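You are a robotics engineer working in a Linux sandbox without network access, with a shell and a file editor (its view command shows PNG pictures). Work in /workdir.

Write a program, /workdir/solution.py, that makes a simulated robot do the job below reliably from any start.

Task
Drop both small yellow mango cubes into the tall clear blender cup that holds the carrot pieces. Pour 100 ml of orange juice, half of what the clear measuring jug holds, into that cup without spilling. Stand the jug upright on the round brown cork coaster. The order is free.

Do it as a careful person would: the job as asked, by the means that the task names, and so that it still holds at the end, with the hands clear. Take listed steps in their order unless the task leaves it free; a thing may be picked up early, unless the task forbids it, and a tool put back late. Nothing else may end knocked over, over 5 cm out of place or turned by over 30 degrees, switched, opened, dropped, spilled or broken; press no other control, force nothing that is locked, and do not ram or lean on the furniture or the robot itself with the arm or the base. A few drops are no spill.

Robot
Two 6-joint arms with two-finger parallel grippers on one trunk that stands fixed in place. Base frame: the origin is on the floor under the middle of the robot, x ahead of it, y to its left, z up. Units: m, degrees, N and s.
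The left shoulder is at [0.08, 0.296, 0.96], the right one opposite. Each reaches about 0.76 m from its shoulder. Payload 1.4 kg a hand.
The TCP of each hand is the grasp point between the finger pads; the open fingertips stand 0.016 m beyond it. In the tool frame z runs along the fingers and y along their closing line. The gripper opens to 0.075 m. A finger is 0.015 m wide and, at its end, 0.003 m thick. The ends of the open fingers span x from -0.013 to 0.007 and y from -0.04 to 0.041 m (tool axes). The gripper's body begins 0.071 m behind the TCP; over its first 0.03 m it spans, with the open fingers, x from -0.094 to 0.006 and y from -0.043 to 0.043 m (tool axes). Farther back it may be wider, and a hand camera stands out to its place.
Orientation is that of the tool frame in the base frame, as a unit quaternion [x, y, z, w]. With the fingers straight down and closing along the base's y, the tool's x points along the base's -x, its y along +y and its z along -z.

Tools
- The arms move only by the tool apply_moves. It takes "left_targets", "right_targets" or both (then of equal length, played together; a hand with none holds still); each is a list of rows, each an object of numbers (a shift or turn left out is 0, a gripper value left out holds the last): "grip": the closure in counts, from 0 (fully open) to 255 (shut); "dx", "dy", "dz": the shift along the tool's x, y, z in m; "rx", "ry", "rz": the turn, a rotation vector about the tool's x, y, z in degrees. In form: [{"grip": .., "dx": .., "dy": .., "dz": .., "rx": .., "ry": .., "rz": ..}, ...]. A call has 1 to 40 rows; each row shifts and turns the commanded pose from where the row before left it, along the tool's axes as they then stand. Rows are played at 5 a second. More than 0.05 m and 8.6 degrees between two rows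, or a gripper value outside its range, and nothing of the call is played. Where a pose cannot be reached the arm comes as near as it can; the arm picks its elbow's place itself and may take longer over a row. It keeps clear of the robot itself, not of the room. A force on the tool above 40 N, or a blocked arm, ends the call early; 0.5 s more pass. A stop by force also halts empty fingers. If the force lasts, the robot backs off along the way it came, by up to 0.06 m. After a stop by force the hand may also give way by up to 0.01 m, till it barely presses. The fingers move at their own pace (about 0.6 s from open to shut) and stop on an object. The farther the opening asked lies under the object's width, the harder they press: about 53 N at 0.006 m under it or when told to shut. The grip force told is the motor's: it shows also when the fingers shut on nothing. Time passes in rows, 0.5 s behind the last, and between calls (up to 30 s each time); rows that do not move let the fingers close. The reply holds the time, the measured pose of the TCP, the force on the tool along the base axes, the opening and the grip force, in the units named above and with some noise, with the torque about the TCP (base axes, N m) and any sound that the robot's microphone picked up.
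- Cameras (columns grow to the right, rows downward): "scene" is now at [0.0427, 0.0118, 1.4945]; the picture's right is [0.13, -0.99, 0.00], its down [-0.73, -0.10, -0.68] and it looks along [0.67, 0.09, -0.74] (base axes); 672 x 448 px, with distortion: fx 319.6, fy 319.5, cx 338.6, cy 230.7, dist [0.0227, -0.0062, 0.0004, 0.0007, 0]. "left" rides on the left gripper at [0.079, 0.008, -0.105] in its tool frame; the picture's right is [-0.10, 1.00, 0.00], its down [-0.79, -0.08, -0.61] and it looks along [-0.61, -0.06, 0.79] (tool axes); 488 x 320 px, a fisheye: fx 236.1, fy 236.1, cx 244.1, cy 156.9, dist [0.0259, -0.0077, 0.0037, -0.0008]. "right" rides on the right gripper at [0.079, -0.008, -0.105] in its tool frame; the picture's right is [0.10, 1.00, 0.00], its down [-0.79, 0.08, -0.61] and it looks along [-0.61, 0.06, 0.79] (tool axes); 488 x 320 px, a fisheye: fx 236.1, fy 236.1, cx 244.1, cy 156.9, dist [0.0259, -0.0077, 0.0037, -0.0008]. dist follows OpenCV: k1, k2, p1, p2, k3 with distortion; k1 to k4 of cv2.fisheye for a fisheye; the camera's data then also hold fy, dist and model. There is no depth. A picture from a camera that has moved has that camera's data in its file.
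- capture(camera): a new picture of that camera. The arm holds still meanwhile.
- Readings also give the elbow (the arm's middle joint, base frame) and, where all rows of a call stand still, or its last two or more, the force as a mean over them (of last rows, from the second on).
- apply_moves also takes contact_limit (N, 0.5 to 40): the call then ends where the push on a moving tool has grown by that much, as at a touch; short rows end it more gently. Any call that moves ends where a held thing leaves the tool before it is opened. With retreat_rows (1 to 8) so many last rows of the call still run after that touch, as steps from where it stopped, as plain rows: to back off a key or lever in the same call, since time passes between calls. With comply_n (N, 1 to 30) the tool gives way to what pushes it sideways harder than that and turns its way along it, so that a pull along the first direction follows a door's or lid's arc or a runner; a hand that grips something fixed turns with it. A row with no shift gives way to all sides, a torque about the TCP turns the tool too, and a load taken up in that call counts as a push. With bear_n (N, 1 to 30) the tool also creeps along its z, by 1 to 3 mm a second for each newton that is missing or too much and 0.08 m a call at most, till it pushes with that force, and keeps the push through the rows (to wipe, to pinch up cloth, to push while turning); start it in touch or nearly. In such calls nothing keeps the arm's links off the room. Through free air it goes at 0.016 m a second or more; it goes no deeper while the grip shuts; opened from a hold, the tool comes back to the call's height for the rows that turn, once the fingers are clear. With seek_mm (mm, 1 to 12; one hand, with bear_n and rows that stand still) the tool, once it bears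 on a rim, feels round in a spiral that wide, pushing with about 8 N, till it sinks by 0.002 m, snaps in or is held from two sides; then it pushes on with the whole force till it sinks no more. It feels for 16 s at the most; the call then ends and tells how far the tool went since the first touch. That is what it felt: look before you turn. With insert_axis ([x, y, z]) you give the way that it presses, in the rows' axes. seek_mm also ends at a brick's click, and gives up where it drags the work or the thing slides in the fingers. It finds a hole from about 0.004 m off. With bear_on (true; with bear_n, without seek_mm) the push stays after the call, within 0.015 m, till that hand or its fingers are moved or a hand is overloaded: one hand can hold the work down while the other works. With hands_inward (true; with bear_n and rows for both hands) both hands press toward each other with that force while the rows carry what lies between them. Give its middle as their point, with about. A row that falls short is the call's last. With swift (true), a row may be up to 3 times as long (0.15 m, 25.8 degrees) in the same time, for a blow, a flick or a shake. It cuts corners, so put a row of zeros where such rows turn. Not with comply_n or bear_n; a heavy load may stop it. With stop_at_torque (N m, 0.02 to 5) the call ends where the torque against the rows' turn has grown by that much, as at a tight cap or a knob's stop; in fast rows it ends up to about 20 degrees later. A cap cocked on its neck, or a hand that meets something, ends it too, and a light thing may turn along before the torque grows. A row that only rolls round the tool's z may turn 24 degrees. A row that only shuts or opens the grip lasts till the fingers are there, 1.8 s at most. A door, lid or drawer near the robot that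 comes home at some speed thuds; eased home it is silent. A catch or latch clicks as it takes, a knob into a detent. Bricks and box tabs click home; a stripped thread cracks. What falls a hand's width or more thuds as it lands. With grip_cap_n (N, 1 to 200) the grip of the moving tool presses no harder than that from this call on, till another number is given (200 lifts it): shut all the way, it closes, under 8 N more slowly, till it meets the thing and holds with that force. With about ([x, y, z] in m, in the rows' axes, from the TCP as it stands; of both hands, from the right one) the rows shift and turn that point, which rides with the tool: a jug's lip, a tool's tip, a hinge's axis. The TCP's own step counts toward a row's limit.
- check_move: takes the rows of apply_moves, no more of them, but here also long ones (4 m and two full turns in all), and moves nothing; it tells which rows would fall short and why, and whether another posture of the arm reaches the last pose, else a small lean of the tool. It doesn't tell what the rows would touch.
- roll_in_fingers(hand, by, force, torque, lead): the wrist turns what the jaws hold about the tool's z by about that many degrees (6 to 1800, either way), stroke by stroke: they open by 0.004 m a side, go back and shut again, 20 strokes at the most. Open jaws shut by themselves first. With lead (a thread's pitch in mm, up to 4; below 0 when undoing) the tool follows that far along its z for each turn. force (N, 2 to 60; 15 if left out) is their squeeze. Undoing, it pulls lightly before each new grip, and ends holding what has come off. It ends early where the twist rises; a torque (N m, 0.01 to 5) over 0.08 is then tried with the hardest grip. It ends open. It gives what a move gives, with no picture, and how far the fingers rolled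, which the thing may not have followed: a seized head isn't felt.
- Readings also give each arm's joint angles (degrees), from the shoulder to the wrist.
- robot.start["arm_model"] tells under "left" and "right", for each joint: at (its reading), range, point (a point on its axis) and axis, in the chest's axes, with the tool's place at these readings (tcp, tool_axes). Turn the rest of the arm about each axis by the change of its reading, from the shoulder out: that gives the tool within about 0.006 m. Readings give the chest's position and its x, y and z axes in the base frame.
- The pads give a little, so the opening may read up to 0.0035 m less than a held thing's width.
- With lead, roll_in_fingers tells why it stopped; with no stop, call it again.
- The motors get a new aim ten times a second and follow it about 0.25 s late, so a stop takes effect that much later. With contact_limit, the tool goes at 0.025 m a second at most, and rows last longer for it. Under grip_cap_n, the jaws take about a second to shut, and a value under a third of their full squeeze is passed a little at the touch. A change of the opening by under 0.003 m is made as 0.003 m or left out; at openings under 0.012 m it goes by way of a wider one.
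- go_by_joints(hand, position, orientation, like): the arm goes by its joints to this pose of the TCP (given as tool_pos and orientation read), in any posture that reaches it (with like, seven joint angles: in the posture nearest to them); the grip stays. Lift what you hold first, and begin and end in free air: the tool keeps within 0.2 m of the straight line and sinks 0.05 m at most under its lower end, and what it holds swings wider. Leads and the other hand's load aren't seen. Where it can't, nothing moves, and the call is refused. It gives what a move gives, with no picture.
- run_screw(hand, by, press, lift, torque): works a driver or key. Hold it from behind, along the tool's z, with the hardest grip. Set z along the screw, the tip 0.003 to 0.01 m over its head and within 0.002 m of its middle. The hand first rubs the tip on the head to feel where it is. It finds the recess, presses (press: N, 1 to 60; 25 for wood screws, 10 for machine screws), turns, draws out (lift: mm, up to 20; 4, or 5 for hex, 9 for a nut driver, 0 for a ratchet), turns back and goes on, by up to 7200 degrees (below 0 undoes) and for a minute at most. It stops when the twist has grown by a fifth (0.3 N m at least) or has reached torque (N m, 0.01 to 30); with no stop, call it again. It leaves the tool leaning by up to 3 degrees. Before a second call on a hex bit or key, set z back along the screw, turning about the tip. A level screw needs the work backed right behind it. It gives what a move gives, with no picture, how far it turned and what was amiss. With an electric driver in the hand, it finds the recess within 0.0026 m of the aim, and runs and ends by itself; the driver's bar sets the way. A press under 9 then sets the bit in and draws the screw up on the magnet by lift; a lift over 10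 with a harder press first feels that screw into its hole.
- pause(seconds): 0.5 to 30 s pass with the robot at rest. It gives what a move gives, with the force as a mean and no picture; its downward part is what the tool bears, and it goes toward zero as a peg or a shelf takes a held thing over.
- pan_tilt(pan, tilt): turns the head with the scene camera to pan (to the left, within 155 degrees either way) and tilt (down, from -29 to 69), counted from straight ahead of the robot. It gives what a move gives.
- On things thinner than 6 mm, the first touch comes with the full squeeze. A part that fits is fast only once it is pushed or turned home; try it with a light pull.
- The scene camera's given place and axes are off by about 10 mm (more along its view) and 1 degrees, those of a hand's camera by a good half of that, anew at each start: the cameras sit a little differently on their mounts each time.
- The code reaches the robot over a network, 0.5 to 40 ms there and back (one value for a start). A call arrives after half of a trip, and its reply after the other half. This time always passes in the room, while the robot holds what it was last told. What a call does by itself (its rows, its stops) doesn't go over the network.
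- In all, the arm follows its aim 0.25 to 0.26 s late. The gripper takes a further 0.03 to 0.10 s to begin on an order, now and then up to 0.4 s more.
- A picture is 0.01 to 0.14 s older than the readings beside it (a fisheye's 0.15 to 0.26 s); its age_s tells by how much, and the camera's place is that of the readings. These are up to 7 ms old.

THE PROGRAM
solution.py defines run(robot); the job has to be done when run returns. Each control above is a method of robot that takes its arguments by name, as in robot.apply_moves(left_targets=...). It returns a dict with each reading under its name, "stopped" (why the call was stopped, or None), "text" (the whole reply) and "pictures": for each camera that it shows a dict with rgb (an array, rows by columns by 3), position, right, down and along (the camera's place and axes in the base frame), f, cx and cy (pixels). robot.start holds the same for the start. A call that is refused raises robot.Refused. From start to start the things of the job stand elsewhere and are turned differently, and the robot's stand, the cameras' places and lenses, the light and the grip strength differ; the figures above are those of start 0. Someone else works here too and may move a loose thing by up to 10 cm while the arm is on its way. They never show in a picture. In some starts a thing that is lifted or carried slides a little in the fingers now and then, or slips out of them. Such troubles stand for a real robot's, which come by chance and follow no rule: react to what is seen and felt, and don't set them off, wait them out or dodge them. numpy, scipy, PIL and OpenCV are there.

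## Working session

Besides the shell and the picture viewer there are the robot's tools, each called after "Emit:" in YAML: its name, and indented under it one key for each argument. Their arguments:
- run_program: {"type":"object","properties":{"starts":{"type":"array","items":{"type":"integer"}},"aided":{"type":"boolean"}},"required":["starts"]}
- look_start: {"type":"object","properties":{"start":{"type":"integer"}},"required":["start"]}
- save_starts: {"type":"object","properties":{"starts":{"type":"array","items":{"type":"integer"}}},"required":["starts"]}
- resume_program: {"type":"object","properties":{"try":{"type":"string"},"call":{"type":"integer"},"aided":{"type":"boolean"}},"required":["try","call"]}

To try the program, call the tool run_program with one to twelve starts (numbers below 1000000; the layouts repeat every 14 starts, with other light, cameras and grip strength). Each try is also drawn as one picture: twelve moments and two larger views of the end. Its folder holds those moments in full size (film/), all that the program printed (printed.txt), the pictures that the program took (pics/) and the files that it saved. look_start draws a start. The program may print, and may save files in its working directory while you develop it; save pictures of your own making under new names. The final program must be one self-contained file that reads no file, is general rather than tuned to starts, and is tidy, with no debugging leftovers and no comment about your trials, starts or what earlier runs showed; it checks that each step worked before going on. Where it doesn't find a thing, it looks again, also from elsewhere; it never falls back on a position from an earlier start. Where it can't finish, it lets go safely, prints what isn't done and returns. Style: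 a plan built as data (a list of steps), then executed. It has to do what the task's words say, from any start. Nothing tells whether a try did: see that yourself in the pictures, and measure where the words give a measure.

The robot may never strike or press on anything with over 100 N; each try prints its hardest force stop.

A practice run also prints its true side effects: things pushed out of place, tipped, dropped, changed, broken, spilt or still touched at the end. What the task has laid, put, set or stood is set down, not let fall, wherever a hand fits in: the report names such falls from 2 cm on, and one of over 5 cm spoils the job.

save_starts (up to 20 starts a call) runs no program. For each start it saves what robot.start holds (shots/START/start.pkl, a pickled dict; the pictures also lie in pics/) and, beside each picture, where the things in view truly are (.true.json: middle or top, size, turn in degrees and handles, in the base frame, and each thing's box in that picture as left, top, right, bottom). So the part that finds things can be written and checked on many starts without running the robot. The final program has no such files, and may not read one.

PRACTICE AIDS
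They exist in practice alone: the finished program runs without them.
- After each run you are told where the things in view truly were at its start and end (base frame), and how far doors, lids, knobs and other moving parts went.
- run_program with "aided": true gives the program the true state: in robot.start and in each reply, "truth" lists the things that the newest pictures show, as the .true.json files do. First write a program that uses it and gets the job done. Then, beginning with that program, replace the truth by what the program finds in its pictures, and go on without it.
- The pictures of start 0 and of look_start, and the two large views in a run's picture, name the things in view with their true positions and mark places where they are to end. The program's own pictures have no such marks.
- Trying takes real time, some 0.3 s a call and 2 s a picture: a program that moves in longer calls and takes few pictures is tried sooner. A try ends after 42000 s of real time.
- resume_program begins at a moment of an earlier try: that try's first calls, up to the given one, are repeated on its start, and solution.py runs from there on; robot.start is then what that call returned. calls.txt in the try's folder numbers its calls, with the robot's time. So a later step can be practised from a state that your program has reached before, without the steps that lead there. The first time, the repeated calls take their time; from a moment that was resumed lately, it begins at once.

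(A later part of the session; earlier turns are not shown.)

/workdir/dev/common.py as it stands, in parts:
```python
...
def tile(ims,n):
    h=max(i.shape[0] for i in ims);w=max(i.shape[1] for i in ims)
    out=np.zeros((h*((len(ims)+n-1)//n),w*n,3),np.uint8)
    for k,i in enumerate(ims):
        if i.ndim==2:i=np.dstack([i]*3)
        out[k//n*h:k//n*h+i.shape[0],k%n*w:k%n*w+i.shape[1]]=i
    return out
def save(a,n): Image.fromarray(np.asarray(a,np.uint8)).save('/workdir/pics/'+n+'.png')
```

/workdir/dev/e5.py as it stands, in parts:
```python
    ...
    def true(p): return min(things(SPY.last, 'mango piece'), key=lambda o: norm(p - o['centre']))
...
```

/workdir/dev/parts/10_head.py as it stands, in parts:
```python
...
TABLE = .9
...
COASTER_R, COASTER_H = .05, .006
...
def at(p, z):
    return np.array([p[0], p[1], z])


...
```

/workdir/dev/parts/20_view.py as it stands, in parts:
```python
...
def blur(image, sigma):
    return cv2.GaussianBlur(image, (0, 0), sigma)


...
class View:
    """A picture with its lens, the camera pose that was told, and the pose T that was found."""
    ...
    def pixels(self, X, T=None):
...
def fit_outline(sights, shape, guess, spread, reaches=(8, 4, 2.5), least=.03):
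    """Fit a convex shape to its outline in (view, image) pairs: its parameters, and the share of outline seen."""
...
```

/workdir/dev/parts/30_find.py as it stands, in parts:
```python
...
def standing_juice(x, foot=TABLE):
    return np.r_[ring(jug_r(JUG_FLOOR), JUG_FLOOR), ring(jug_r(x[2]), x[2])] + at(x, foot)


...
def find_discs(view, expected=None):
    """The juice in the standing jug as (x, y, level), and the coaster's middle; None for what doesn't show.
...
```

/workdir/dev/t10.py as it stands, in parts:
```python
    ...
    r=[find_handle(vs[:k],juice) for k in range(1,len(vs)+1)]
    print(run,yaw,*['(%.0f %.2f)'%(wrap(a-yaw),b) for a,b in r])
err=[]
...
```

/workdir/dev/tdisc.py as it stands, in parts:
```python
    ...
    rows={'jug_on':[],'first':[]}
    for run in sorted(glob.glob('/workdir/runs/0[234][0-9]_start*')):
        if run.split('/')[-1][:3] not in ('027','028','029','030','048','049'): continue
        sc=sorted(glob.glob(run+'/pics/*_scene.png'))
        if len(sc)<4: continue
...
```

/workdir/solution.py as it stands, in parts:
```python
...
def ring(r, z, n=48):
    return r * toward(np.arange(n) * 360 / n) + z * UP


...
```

```bash
cd /workdir/dev; ls ../runs/048_start57/pics | tail -12; ls ../runs/048_start57/film; cat > t57.py <<'E'
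from lab import *
from PIL import Image
F=sorted(glob.glob('/workdir/runs/048_start57/pics/*.png'))
ims=[]
for f in F[-6:]:
    im=np.array(Image.open(f).convert('RGB'))
    im=np.ascontiguousarray(im[::-1,::-1]) if 'scene' not in f else cv2.resize(im[130:370,150:516],(488,320),interpolation=cv2.INTER_CUBIC)
    cv2.putText(im,f.split('/')[-1],(3,14),0,.5,(0,255,0));ims.append(im)
save(tile(ims,3),'z')
E
python t57.py
```

```text
156_right.json
156_right.png
161_scene.json
161_scene.png
162_left.json
162_left.png
167_left.json
167_left.png
173_left.json
173_left.png
184_scene.json
184_scene.png
00_0s.png
01_19s.png
02_36s.png
03_55s.png
04_74s.png
05_96s.png
06_102s.png
07_124s.png
08_151s.png
09_189s.png
10_220s.png
11_252s.png
```

View /workdir/pics/z.png

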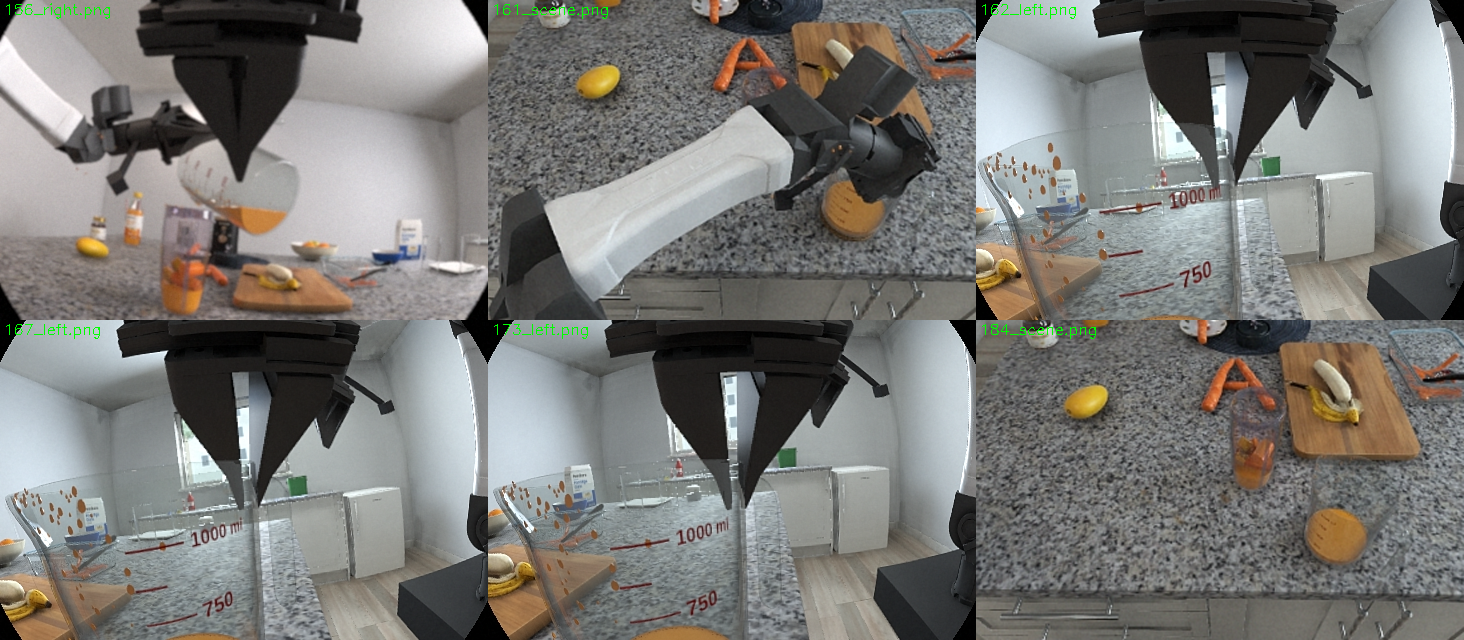

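```bash
cd /workdir/dev; cat > t57b.py <<'E'
from lab import *
from PIL import Image
def load(p):
    d=json.load(open(p[:-3]+'json'));d['rgb']=np.array(Image.open(p).convert('RGB'));v=View(d);v.raw=d;return v
def bright(view):
    glare = ndimage.binary_opening(view.rgb.min(2) > 215, np.ones((4, 4)))
    o=np.maximum(blur(view.rgb[...,0]-view.rgb[...,2],.6)/150,.65*blur(glare.astype(np.float32), .8))
    return o
def fit2(views,guess,foot,im):
    return fit_outline([(v, im(v)) for v in views], lambda x: standing_juice(x, foot), guess, [.04] * 3)
ims=[]
for run in sorted(glob.glob('/workdir/runs/0[234][0-9]_start*')):
    if run.split('/')[-1][:3] not in ('027','028','029','030','048','049'): continue
    sc=sorted(glob.glob(run+'/pics/*_scene.png'))
    if len(sc)<6: continue
    c=find_discs(load(sc[2]))[1];v=load(sc[-1])
    if c is None: print(run,'no coaster');continue
    j=find_discs(v,at(c,.018))[0]
    if j is None: print(run,'none');continue
    eye=v.T[:3,3];j[:2]+=(eye-j)[:2]*COASTER_H/(eye[2]-TABLE)
    x,s=fit2([v],j,TABLE+COASTER_H,bright)
    y,t=fit2([v],j,TABLE+COASTER_H,lambda v:np.maximum(bright(v),.4))
    print(run[-7:],'old',(j[:2]-c)*1000,'%.0f'%(j[2]*1000),'| bright',(x[:2]-c)*1000,'%.0f %.2f'%(x[2]*1000,s),'| floor',(y[:2]-c)*1000,'%.0f %.2f'%(y[2]*1000,t))
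    u=v.pixels(at(c,TABLE+.01));im=cv2.resize(cv2.getRectSubPix(v.raw['rgb'],(70,70),(float(u[0]),float(u[1]))),(175,175),interpolation=cv2.INTER_CUBIC)
    h=cv2.convexHull((((v.pixels(standing_juice(y,TABLE+COASTER_H))-u)*2.5+87)).astype(np.float32))[:,0]
    for q in h[::3]: cv2.circle(im,(int(round(q[0])),int(round(q[1]))),1,(0,255,0),-1)
    cv2.putText(im,run[-2:],(3,14),0,.5,(0,255,255));ims.append(im)
save(tile(ims,8),'z')
print('62 hand views')
c=np.array([.415,.0866])
for n,d in pickle.load(open('v62.pkl','rb')).items():
    v=View.__new__(View);v.__dict__.update(d)
    if n<220 or n>236: continue
    for im in (juicy,bright,lambda v:np.maximum(bright(v),.4)):
        y,t=fit2([v],at(c,.02),TABLE+COASTER_H,im);print(n,(y[:2]-c)*1000,'%.0f %.2f'%(y[2]*1000,t),end=' | ')
    print()
E
python t57b.py
```

```text
start37 old [-6.7 -2.4] 19 | bright [-5.1 -2.9] 16 0.84 | floor [ 2.4 -6.2] -3 0.69
start38 old [-4.3  7. ] 30 | bright [5.8 3.4] 19 0.90 | floor [17.3 -3.9] -13 0.90
start42 old [-6.4  0.7] 30 | bright [-5.8  0.6] 28 0.82 | floor [11.9 -2.9] -3 0.62
start43 old [-5.6 -5.8] 24 | bright [-3.2 -7.4] 19 0.89 | floor [  6.5 -11.8] -6 0.76
start44 old [-0.6 -0.6] 21 | bright [ 3.  -2.4] 15 0.93 | floor [ 9.7 -6.1] -5 0.62
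start39 old [-7.6  4. ] 29 | bright [ 1.8 -3.4] 16 0.78 | floor [11.4 -7.5] 1 0.78
start40 old [-1.8  1.8] 17 | bright [2.8 2.8] 10 0.75 | floor [6.1 1.7] 2 0.61
start41 old [-3.9  3.2] 20 | bright [-2.2  1.8] 17 0.86 | floor [ 9.1 -0.3] -3 0.75
start45 old [-5.3  4.6] 26 | bright [1.3 3.3] 17 0.72 | floor [11.6 -0.7] -4 0.78
start46 old [-3.4  4.9] 31 | bright [2.3 4.8] 25 0.75 | floor [18.9 -0.9] -5 0.64
start47 old [-5.5  1. ] 23 | bright [-1.2 -2.6] 16 0.79 | floor [ 8.4 -4.8] -5 0.70
start48 old [-7.1 -1.5] 39 | bright [-6.7 -1.1] 36 0.78 | floor [10.1 -2.2] 15 0.62
start49 old [-6.8 -2. ] 31 | bright [ 2.4 -1.2] 20 0.80 | floor [13.7  4.1] -19 0.66
start50 old [-6.1  3.7] 28 | bright [-1.7 -0.6] 21 0.88 | floor [11.7 -9.5] -11 0.84
start51 old [-6.2  3. ] 28 | bright [ 4.7 -4.3] 12 0.85 | floor [ 4.6 -4.9] 9 0.62
start52 old [-2.7  0.2] 17 | bright [-1.1 -1. ] 14 0.71 | floor [ 5.3 -3.8] 3 0.64
start53 old [-7.3  4.5] 30 | bright [ 3.7 -3.1] 16 0.86 | floor [ 5.1 -3.9] 12 0.65
start54 old [-7.1  1.6] 35 | bright [-6.6  1.1] 33 0.56 | floor [8.8 3.2] 13 0.53
start55 old [-6.6  2.9] 28 | bright [4.9 2.2] 17 0.89 | floor [8.9 0.1] 10 0.70
start56 old [-2.8 -1.4] 19 | bright [-1.2 -1.8] 15 0.89 | floor [ 6.7 -1.6] 0 0.61
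start57 old [-10.7   7.2] 19 | bright [-9.3  6.4] 16 0.93 | floor [-1.9  3.9] -2 0.65
start58 old [-6.2  3.6] 32 | bright [-5.7  3.3] 30 0.57 | floor [ 6.5 -1.4] 13 0.60
start59 old [-6.8  3.5] 31 | bright [-6.3  3. ] 28 0.70 | floor [8.9 0.8] 11 0.68
start60 old [-137.3 -434.1] 24 | bright [-125.8 -435.1] 11 0.78 | floor [-122.6 -436.1] 2 0.69
start61 old [-3.9  1.2] 22 | bright [10.4 -7.7] -6 0.84 | floor [ 7.5 -5.8] 3 0.68
start62 old [-6.5 -5.3] 32 | bright [-6.6 -5. ] 31 0.54 | floor [ 8.3 -6.6] 11 0.60
start63 old [-4.8 -3.6] 30 | bright [ 3.7 -4. ] 19 0.71 | floor [14.3  0. ] -14 0.60
start64 old [-8.3  5.3] 32 | bright [ 1.5 -3.4] 18 0.88 | floor [ 8.4 -8.3] 7 0.78
62 hand views
220 [-4.7  7.8] 30 0.75 | 220 [ 4.2 -7.1] 18 0.84 | 220 [ 15. -23.] -18 0.91 | 
222 [-7.3  5.1] 30 0.75 | 222 [-7.1  5. ] 30 0.80 | 222 [ 20.3 -17.9] -18 0.84 | 
224 [ 5.8 -7.3] 18 0.59 | 224 [ 5.4 -7.1] 18 0.54 | 224 [ 18.4 -10.9] 4 0.53 | 
227 [-6.1 -4.7] 30 0.54 | 227 [-6.5 -5. ] 31 0.55 | 227 [ 8.5 -6.3] 11 0.61 | 
228 [-6.  -4.7] 30 0.54 | 228 [-6.4 -5. ] 31 0.55 | 228 [ 8.6 -6.3] 11 0.59 | 
229 [-8.5 13.8] 28 0.86 | 229 [ 5.2 -8.7] 18 0.97 | 229 [  6.4 -11.1] 14 0.72 | 
230 [-6.  -4.7] 30 0.53 | 230 [-6.4 -5. ] 31 0.55 | 230 [ 8.3 -6.2] 11 0.61 | 
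231 [-6.  -4.7] 30 0.54 | 231 [-6.5 -5. ] 31 0.54 | 231 [ 8.6 -6.1] 10 0.60 | 
232 [-8.6 13.9] 28 0.86 | 232 [ 5.4 -8.6] 18 1.00 | 232 [  6.2 -10.2] 14 0.74 | 
233 [-5.9 -4.9] 30 0.53 | 233 [-6.3 -5.2] 31 0.55 | 233 [ 8.6 -6.4] 11 0.60 | 
235 [-9.2  0.1] 29 0.70 | 235 [ 3.9 -7.1] 19 0.93 | 235 [ 5.3 -6.7] 16 0.76 | 
```

View /workdir/pics/z.png

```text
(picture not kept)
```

```bash
cd /workdir/dev; md5sum ../solution.py; cat ../runs/049_start60/printed.txt; cat > t60.py <<'E'
from lab import *
from PIL import Image
def load(p):
    d=json.load(open(p[:-3]+'json'));d['rgb']=np.array(Image.open(p).convert('RGB'));v=View(d);v.raw=d;return v
sc=sorted(glob.glob('/workdir/runs/049_start60/pics/*_scene.png'));ims=[]
for p in sc:
    v=load(p);j,c=find_discs(v)
    print(p[-13:],None if j is None else j*1000,None if c is None else c*1000)
    im=v.raw['rgb'].copy()
    for q,col in ((j,(255,0,0)),(c,(0,255,0))):
        if q is not None:
            for u in v.pixels(ring(.05,0)+at(q,TABLE)): cv2.circle(im,(int(u[0]),int(u[1])),1,col,-1)
    cv2.putText(im,p[-13:],(3,14),0,.5,(0,255,0));ims.append(im)
save(tile([ims[2],ims[3],ims[-2],ims[-1]],2),'z')
E
python t60.py
```

```text
d20c14d0fab9627f4d168b4e73566c28  ../solution.py
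Cubes dropped: 2. Juice poured, as seen in the jug: 101 ml.
000_scene.png [565.5 247.4  21.9] [ 438.7 -188.2]
013_scene.png None [569.5 249.1]
014_scene.png None [569.5 248.9]
015_scene.png None [569.5 249. ]
046_scene.png None [569.3 249. ]
054_scene.png None [569.5 249.1]
055_scene.png None [569.3 248.8]
085_scene.png None [569.6 249. ]
092_scene.png None [569.3 249.3]
093_scene.png None [569.3 248.9]
095_scene.png None [569.4 248.9]
096_scene.png None [569.4 248.8]
098_scene.png None [569.3 248.8]
099_scene.png None [569.4 248.9]
111_scene.png None [ 436.8 -186.9]
169_scene.png None [ 436.8 -186.9]
173_scene.png [ 434.7 -188.5   37.2] None
188_scene.png [ 436.2 -187.1   23.6] None
```

View /workdir/pics/z.png

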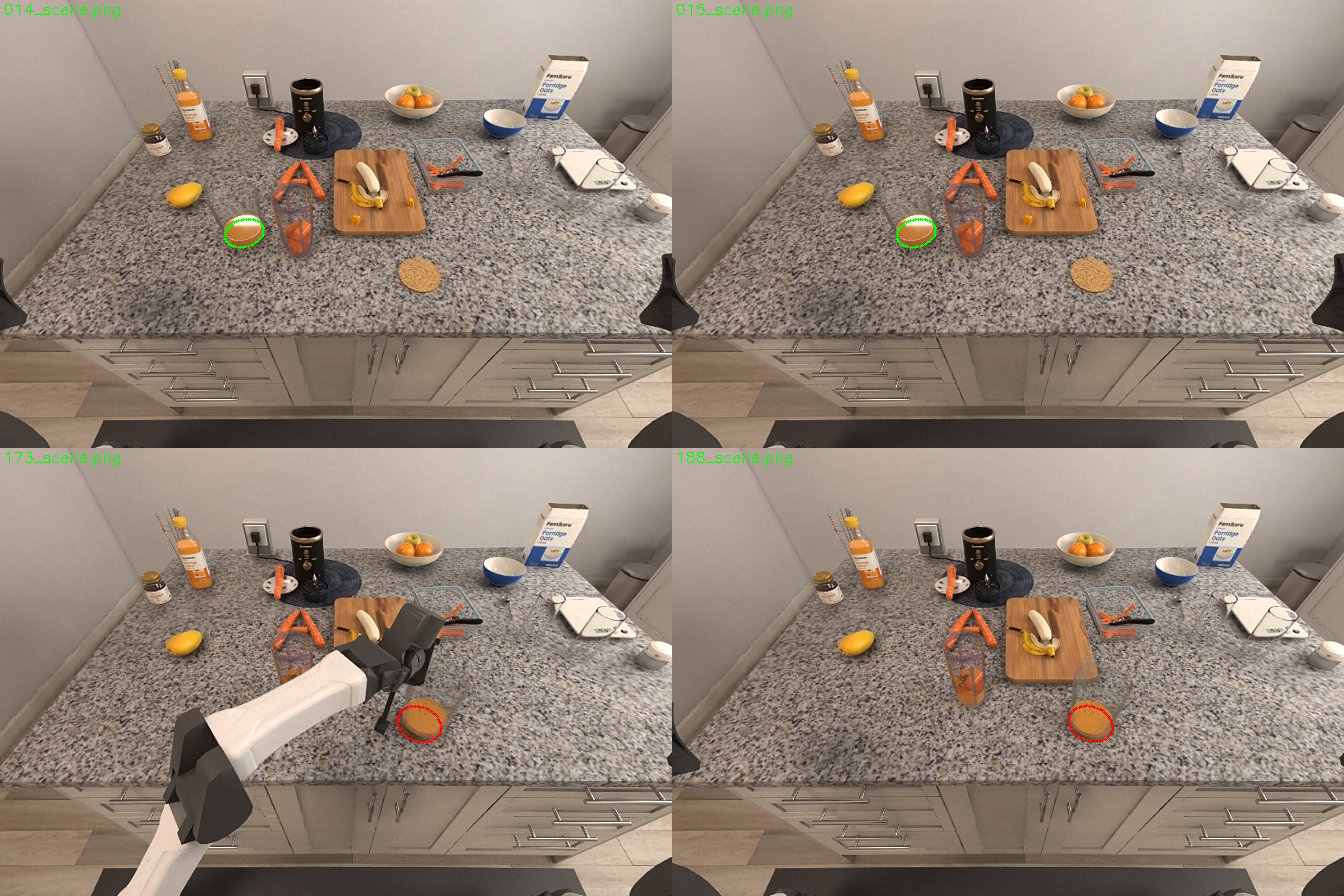

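```bash
cd /workdir/dev; cat common.py | head -40; ls ../shots | wc -l; ls ../shots | sort -n | tr '\n' ' '; ls ../runs | wc -l; python - <<'E'
import json
d=json.load(open('/workdir/shots/0/pics/000_scene.true.json'))
print(str(d)[:900])
E
```

```text
import json,pickle,numpy as np,cv2
from PIL import Image
def start(s): return pickle.load(open(f'/workdir/shots/{s}/start.pkl','rb'))
def truth(s,cam='scene'): return json.load(open(f'/workdir/shots/{s}/pics/000_{cam}.true.json'))['things']
def thing(t,n): return [o for o in t if o['name']==n]
def project(p,X):
    X=np.atleast_2d(np.asarray(X,float))-np.array(p['position'])
    x,y,z=X@np.array(p['right']),X@np.array(p['down']),X@np.array(p['along'])
    d=p['dist']
    if p['model']=='fisheye':
        r=np.hypot(x,y);th=np.arctan2(r,z);t2=th*th
        td=th*(1+t2*(d[0]+t2*(d[1]+t2*(d[2]+t2*d[3]))))
        s=td/np.maximum(r,1e-9);u,v=x*s,y*s
    else:
        x=x/z;y=y/z;r2=x*x+y*y;k=1+r2*(d[0]+r2*(d[1]+r2*d[4]))
        u=x*k+2*d[2]*x*y+d[3]*(r2+2*x*x);v=y*k+d[2]*(r2+2*y*y)+2*d[3]*x*y
    return np.stack([p['f']*u+p['cx'],p['fy']*v+p['cy']],-1)
def tile(ims,n):
    h=max(i.shape[0] for i in ims);w=max(i.shape[1] for i in ims)
    out=np.zeros((h*((len(ims)+n-1)//n),w*n,3),np.uint8)
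    for k,i in enumerate(ims):
        if i.ndim==2:i=np.dstack([i]*3)
        out[k//n*h:k//n*h+i.shape[0],k%n*w:k%n*w+i.shape[1]]=i
    return out
def save(a,n): Image.fromarray(np.asarray(a,np.uint8)).save('/workdir/pics/'+n+'.png')
23
0 1 2 3 4 5 6 7 8 9 10 11 12 13 14 15 16 17 18 19 40 43 62 124
{'time_s': 0.0, 'things': [{'name': 'mango piece', 'centre': [0.627, -0.159, 0.933], 'size': [0.024, 0.022, 0.024], 'yaw': 178.0, 'tilt': 0, 'foot_top_z': [0.921, 0.945], 'box': [425, 226, 435, 236]}, {'name': 'blender cup', 'centre': [0.53, -0.001, 0.995], 'size': [0.091, 0.088, 0.19], 'yaw': -90.0, 'tilt': 0, 'foot_top_z': [0.9, 1.09], 'box': [347, 189, 392, 272]}, {'name': 'mango piece', 'centre': [0.593, -0.296, 0.932], 'size': [0.023, 0.023, 0.022], 'yaw': 89.0, 'tilt': 0, 'foot_top_z': [0.922, 0.943], 'box': [484, 241, 495, 252]}, {'name': 'measuring jug', 'centre': [0.436, 0.229, 0.972], 'size': [0.173, 0.12, 0.145], 'yaw': 75.0, 'tilt': 0, 'foot_top_z': [0.9, 1.045], 'handles': [[0.456, 0.307, 0.98]], 'box': [228, 223, 288, 307]}, {'name': 'coaster', 'centre': [0.411, -0.034, 0.903], 'size': [0.1, 0.1, 0.006], 'yaw': 107.0, 'tilt': 0, 'foot_top_z': [0.9, 0.906], 'box': [353, 286,
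```

Emit:
save_starts:
  starts: [1000,1001,1002,1003,1004,1005,1006,1007,1008,1009,1010,1011,1012,1013,1014,1015,1016,1017,1018,1019]

```text
shots/1000: start.pkl, pics/000_scene.true.json, pics/000_right.true.json, pics/000_left.true.json
shots/1001: start.pkl, pics/000_scene.true.json, pics/000_right.true.json, pics/000_left.true.json
shots/1002: start.pkl, pics/000_scene.true.json, pics/000_right.true.json, pics/000_left.true.json
shots/1003: start.pkl, pics/000_scene.true.json, pics/000_right.true.json, pics/000_left.true.json
shots/1004: start.pkl, pics/000_scene.true.json, pics/000_right.true.json, pics/000_left.true.json
shots/1005: start.pkl, pics/000_scene.true.json, pics/000_right.true.json, pics/000_left.true.json
shots/1006: start.pkl, pics/000_scene.true.json, pics/000_right.true.json, pics/000_left.true.json
shots/1007: start.pkl, pics/000_scene.true.json, pics/000_right.true.json, pics/000_left.true.json
shots/1008: start.pkl, pics/000_scene.true.json, pics/000_right.true.json, pics/000_left.true.json
shots/1009: start.pkl, pics/000_scene.true.json, pics/000_right.true.json, pics/000_left.true.json
shots/1010: start.pkl, pics/000_scene.true.json, pics/000_right.true.json, pics/000_left.true.json
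shots/1011: start.pkl, pics/000_scene.true.json, pics/000_right.true.json, pics/000_left.true.json
shots/1012: start.pkl, pics/000_scene.true.json, pics/000_right.true.json, pics/000_left.true.json
shots/1013: start.pkl, pics/000_scene.true.json, pics/000_right.true.json, pics/000_left.true.json
shots/1014: start.pkl, pics/000_scene.true.json, pics/000_right.true.json, pics/000_left.true.json
shots/1015: start.pkl, pics/000_scene.true.json, pics/000_right.true.json, pics/000_left.true.json
shots/1016: start.pkl, pics/000_scene.true.json, pics/000_right.true.json, pics/000_left.true.json
shots/1017: start.pkl, pics/000_scene.true.json, pics/000_right.true.json, pics/000_left.true.json
shots/1018: start.pkl, pics/000_scene.true.json, pics/000_right.true.json, pics/000_left.true.json
shots/1019: start.pkl, pics/000_scene.true.json, pics/000_right.true.json, pics/000_left.true.json
```

Emit:
save_starts:
  starts: [1020,1021,1022,1023,1024,1025,1026,1027,1028,1029,1030,1031,1032,1033,1034,1035,1036,1037,1038,1039]

```text
shots/1020: start.pkl, pics/000_scene.true.json, pics/000_right.true.json, pics/000_left.true.json
shots/1021: start.pkl, pics/000_scene.true.json, pics/000_right.true.json, pics/000_left.true.json
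shots/1022: start.pkl, pics/000_scene.true.json, pics/000_right.true.json, pics/000_left.true.json
shots/1023: start.pkl, pics/000_scene.true.json, pics/000_right.true.json, pics/000_left.true.json
shots/1024: start.pkl, pics/000_scene.true.json, pics/000_right.true.json, pics/000_left.true.json
shots/1025: start.pkl, pics/000_scene.true.json, pics/000_right.true.json, pics/000_left.true.json
shots/1026: start.pkl, pics/000_scene.true.json, pics/000_right.true.json, pics/000_left.true.json
shots/1027: start.pkl, pics/000_scene.true.json, pics/000_right.true.json, pics/000_left.true.json
shots/1028: start.pkl, pics/000_scene.true.json, pics/000_right.true.json, pics/000_left.true.json
shots/1029: start.pkl, pics/000_scene.true.json, pics/000_right.true.json, pics/000_left.true.json
shots/1030: start.pkl, pics/000_scene.true.json, pics/000_right.true.json, pics/000_left.true.json
shots/1031: start.pkl, pics/000_scene.true.json, pics/000_right.true.json, pics/000_left.true.json
shots/1032: start.pkl, pics/000_scene.true.json, pics/000_right.true.json, pics/000_left.true.json
shots/1033: start.pkl, pics/000_scene.true.json, pics/000_right.true.json, pics/000_left.true.json
shots/1034: start.pkl, pics/000_scene.true.json, pics/000_right.true.json, pics/000_left.true.json
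shots/1035: start.pkl, pics/000_scene.true.json, pics/000_right.true.json, pics/000_left.true.json
shots/1036: start.pkl, pics/000_scene.true.json, pics/000_right.true.json, pics/000_left.true.json
shots/1037: start.pkl, pics/000_scene.true.json, pics/000_right.true.json, pics/000_left.true.json
shots/1038: start.pkl, pics/000_scene.true.json, pics/000_right.true.json, pics/000_left.true.json
shots/1039: start.pkl, pics/000_scene.true.json, pics/000_right.true.json, pics/000_left.true.json
```

Emit:
save_starts:
  starts: [1040,1041,1042,1043,1044,1045,1046,1047,1048,1049,1050,1051,1052,1053,1054,1055,1068,1082,1096,1110]

```text
shots/1040: start.pkl, pics/000_scene.true.json, pics/000_right.true.json, pics/000_left.true.json
shots/1041: start.pkl, pics/000_scene.true.json, pics/000_right.true.json, pics/000_left.true.json
shots/1042: start.pkl, pics/000_scene.true.json, pics/000_right.true.json, pics/000_left.true.json
shots/1043: start.pkl, pics/000_scene.true.json, pics/000_right.true.json, pics/000_left.true.json
shots/1044: start.pkl, pics/000_scene.true.json, pics/000_right.true.json, pics/000_left.true.json
shots/1045: start.pkl, pics/000_scene.true.json, pics/000_right.true.json, pics/000_left.true.json
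shots/1046: start.pkl, pics/000_scene.true.json, pics/000_right.true.json, pics/000_left.true.json
shots/1047: start.pkl, pics/000_scene.true.json, pics/000_right.true.json, pics/000_left.true.json
shots/1048: start.pkl, pics/000_scene.true.json, pics/000_right.true.json, pics/000_left.true.json
shots/1049: start.pkl, pics/000_scene.true.json, pics/000_right.true.json, pics/000_left.true.json
shots/1050: start.pkl, pics/000_scene.true.json, pics/000_right.true.json, pics/000_left.true.json
shots/1051: start.pkl, pics/000_scene.true.json, pics/000_right.true.json, pics/000_left.true.json
shots/1052: start.pkl, pics/000_scene.true.json, pics/000_right.true.json, pics/000_left.true.json
shots/1053: start.pkl, pics/000_scene.true.json, pics/000_right.true.json, pics/000_left.true.json
shots/1054: start.pkl, pics/000_scene.true.json, pics/000_right.true.json, pics/000_left.true.json
shots/1055: start.pkl, pics/000_scene.true.json, pics/000_right.true.json, pics/000_left.true.json
shots/1068: start.pkl, pics/000_scene.true.json, pics/000_right.true.json, pics/000_left.true.json
shots/1082: start.pkl, pics/000_scene.true.json, pics/000_right.true.json, pics/000_left.true.json
shots/1096: start.pkl, pics/000_scene.true.json, pics/000_right.true.json, pics/000_left.true.json
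shots/1110: start.pkl, pics/000_scene.true.json, pics/000_right.true.json, pics/000_left.true.json
```

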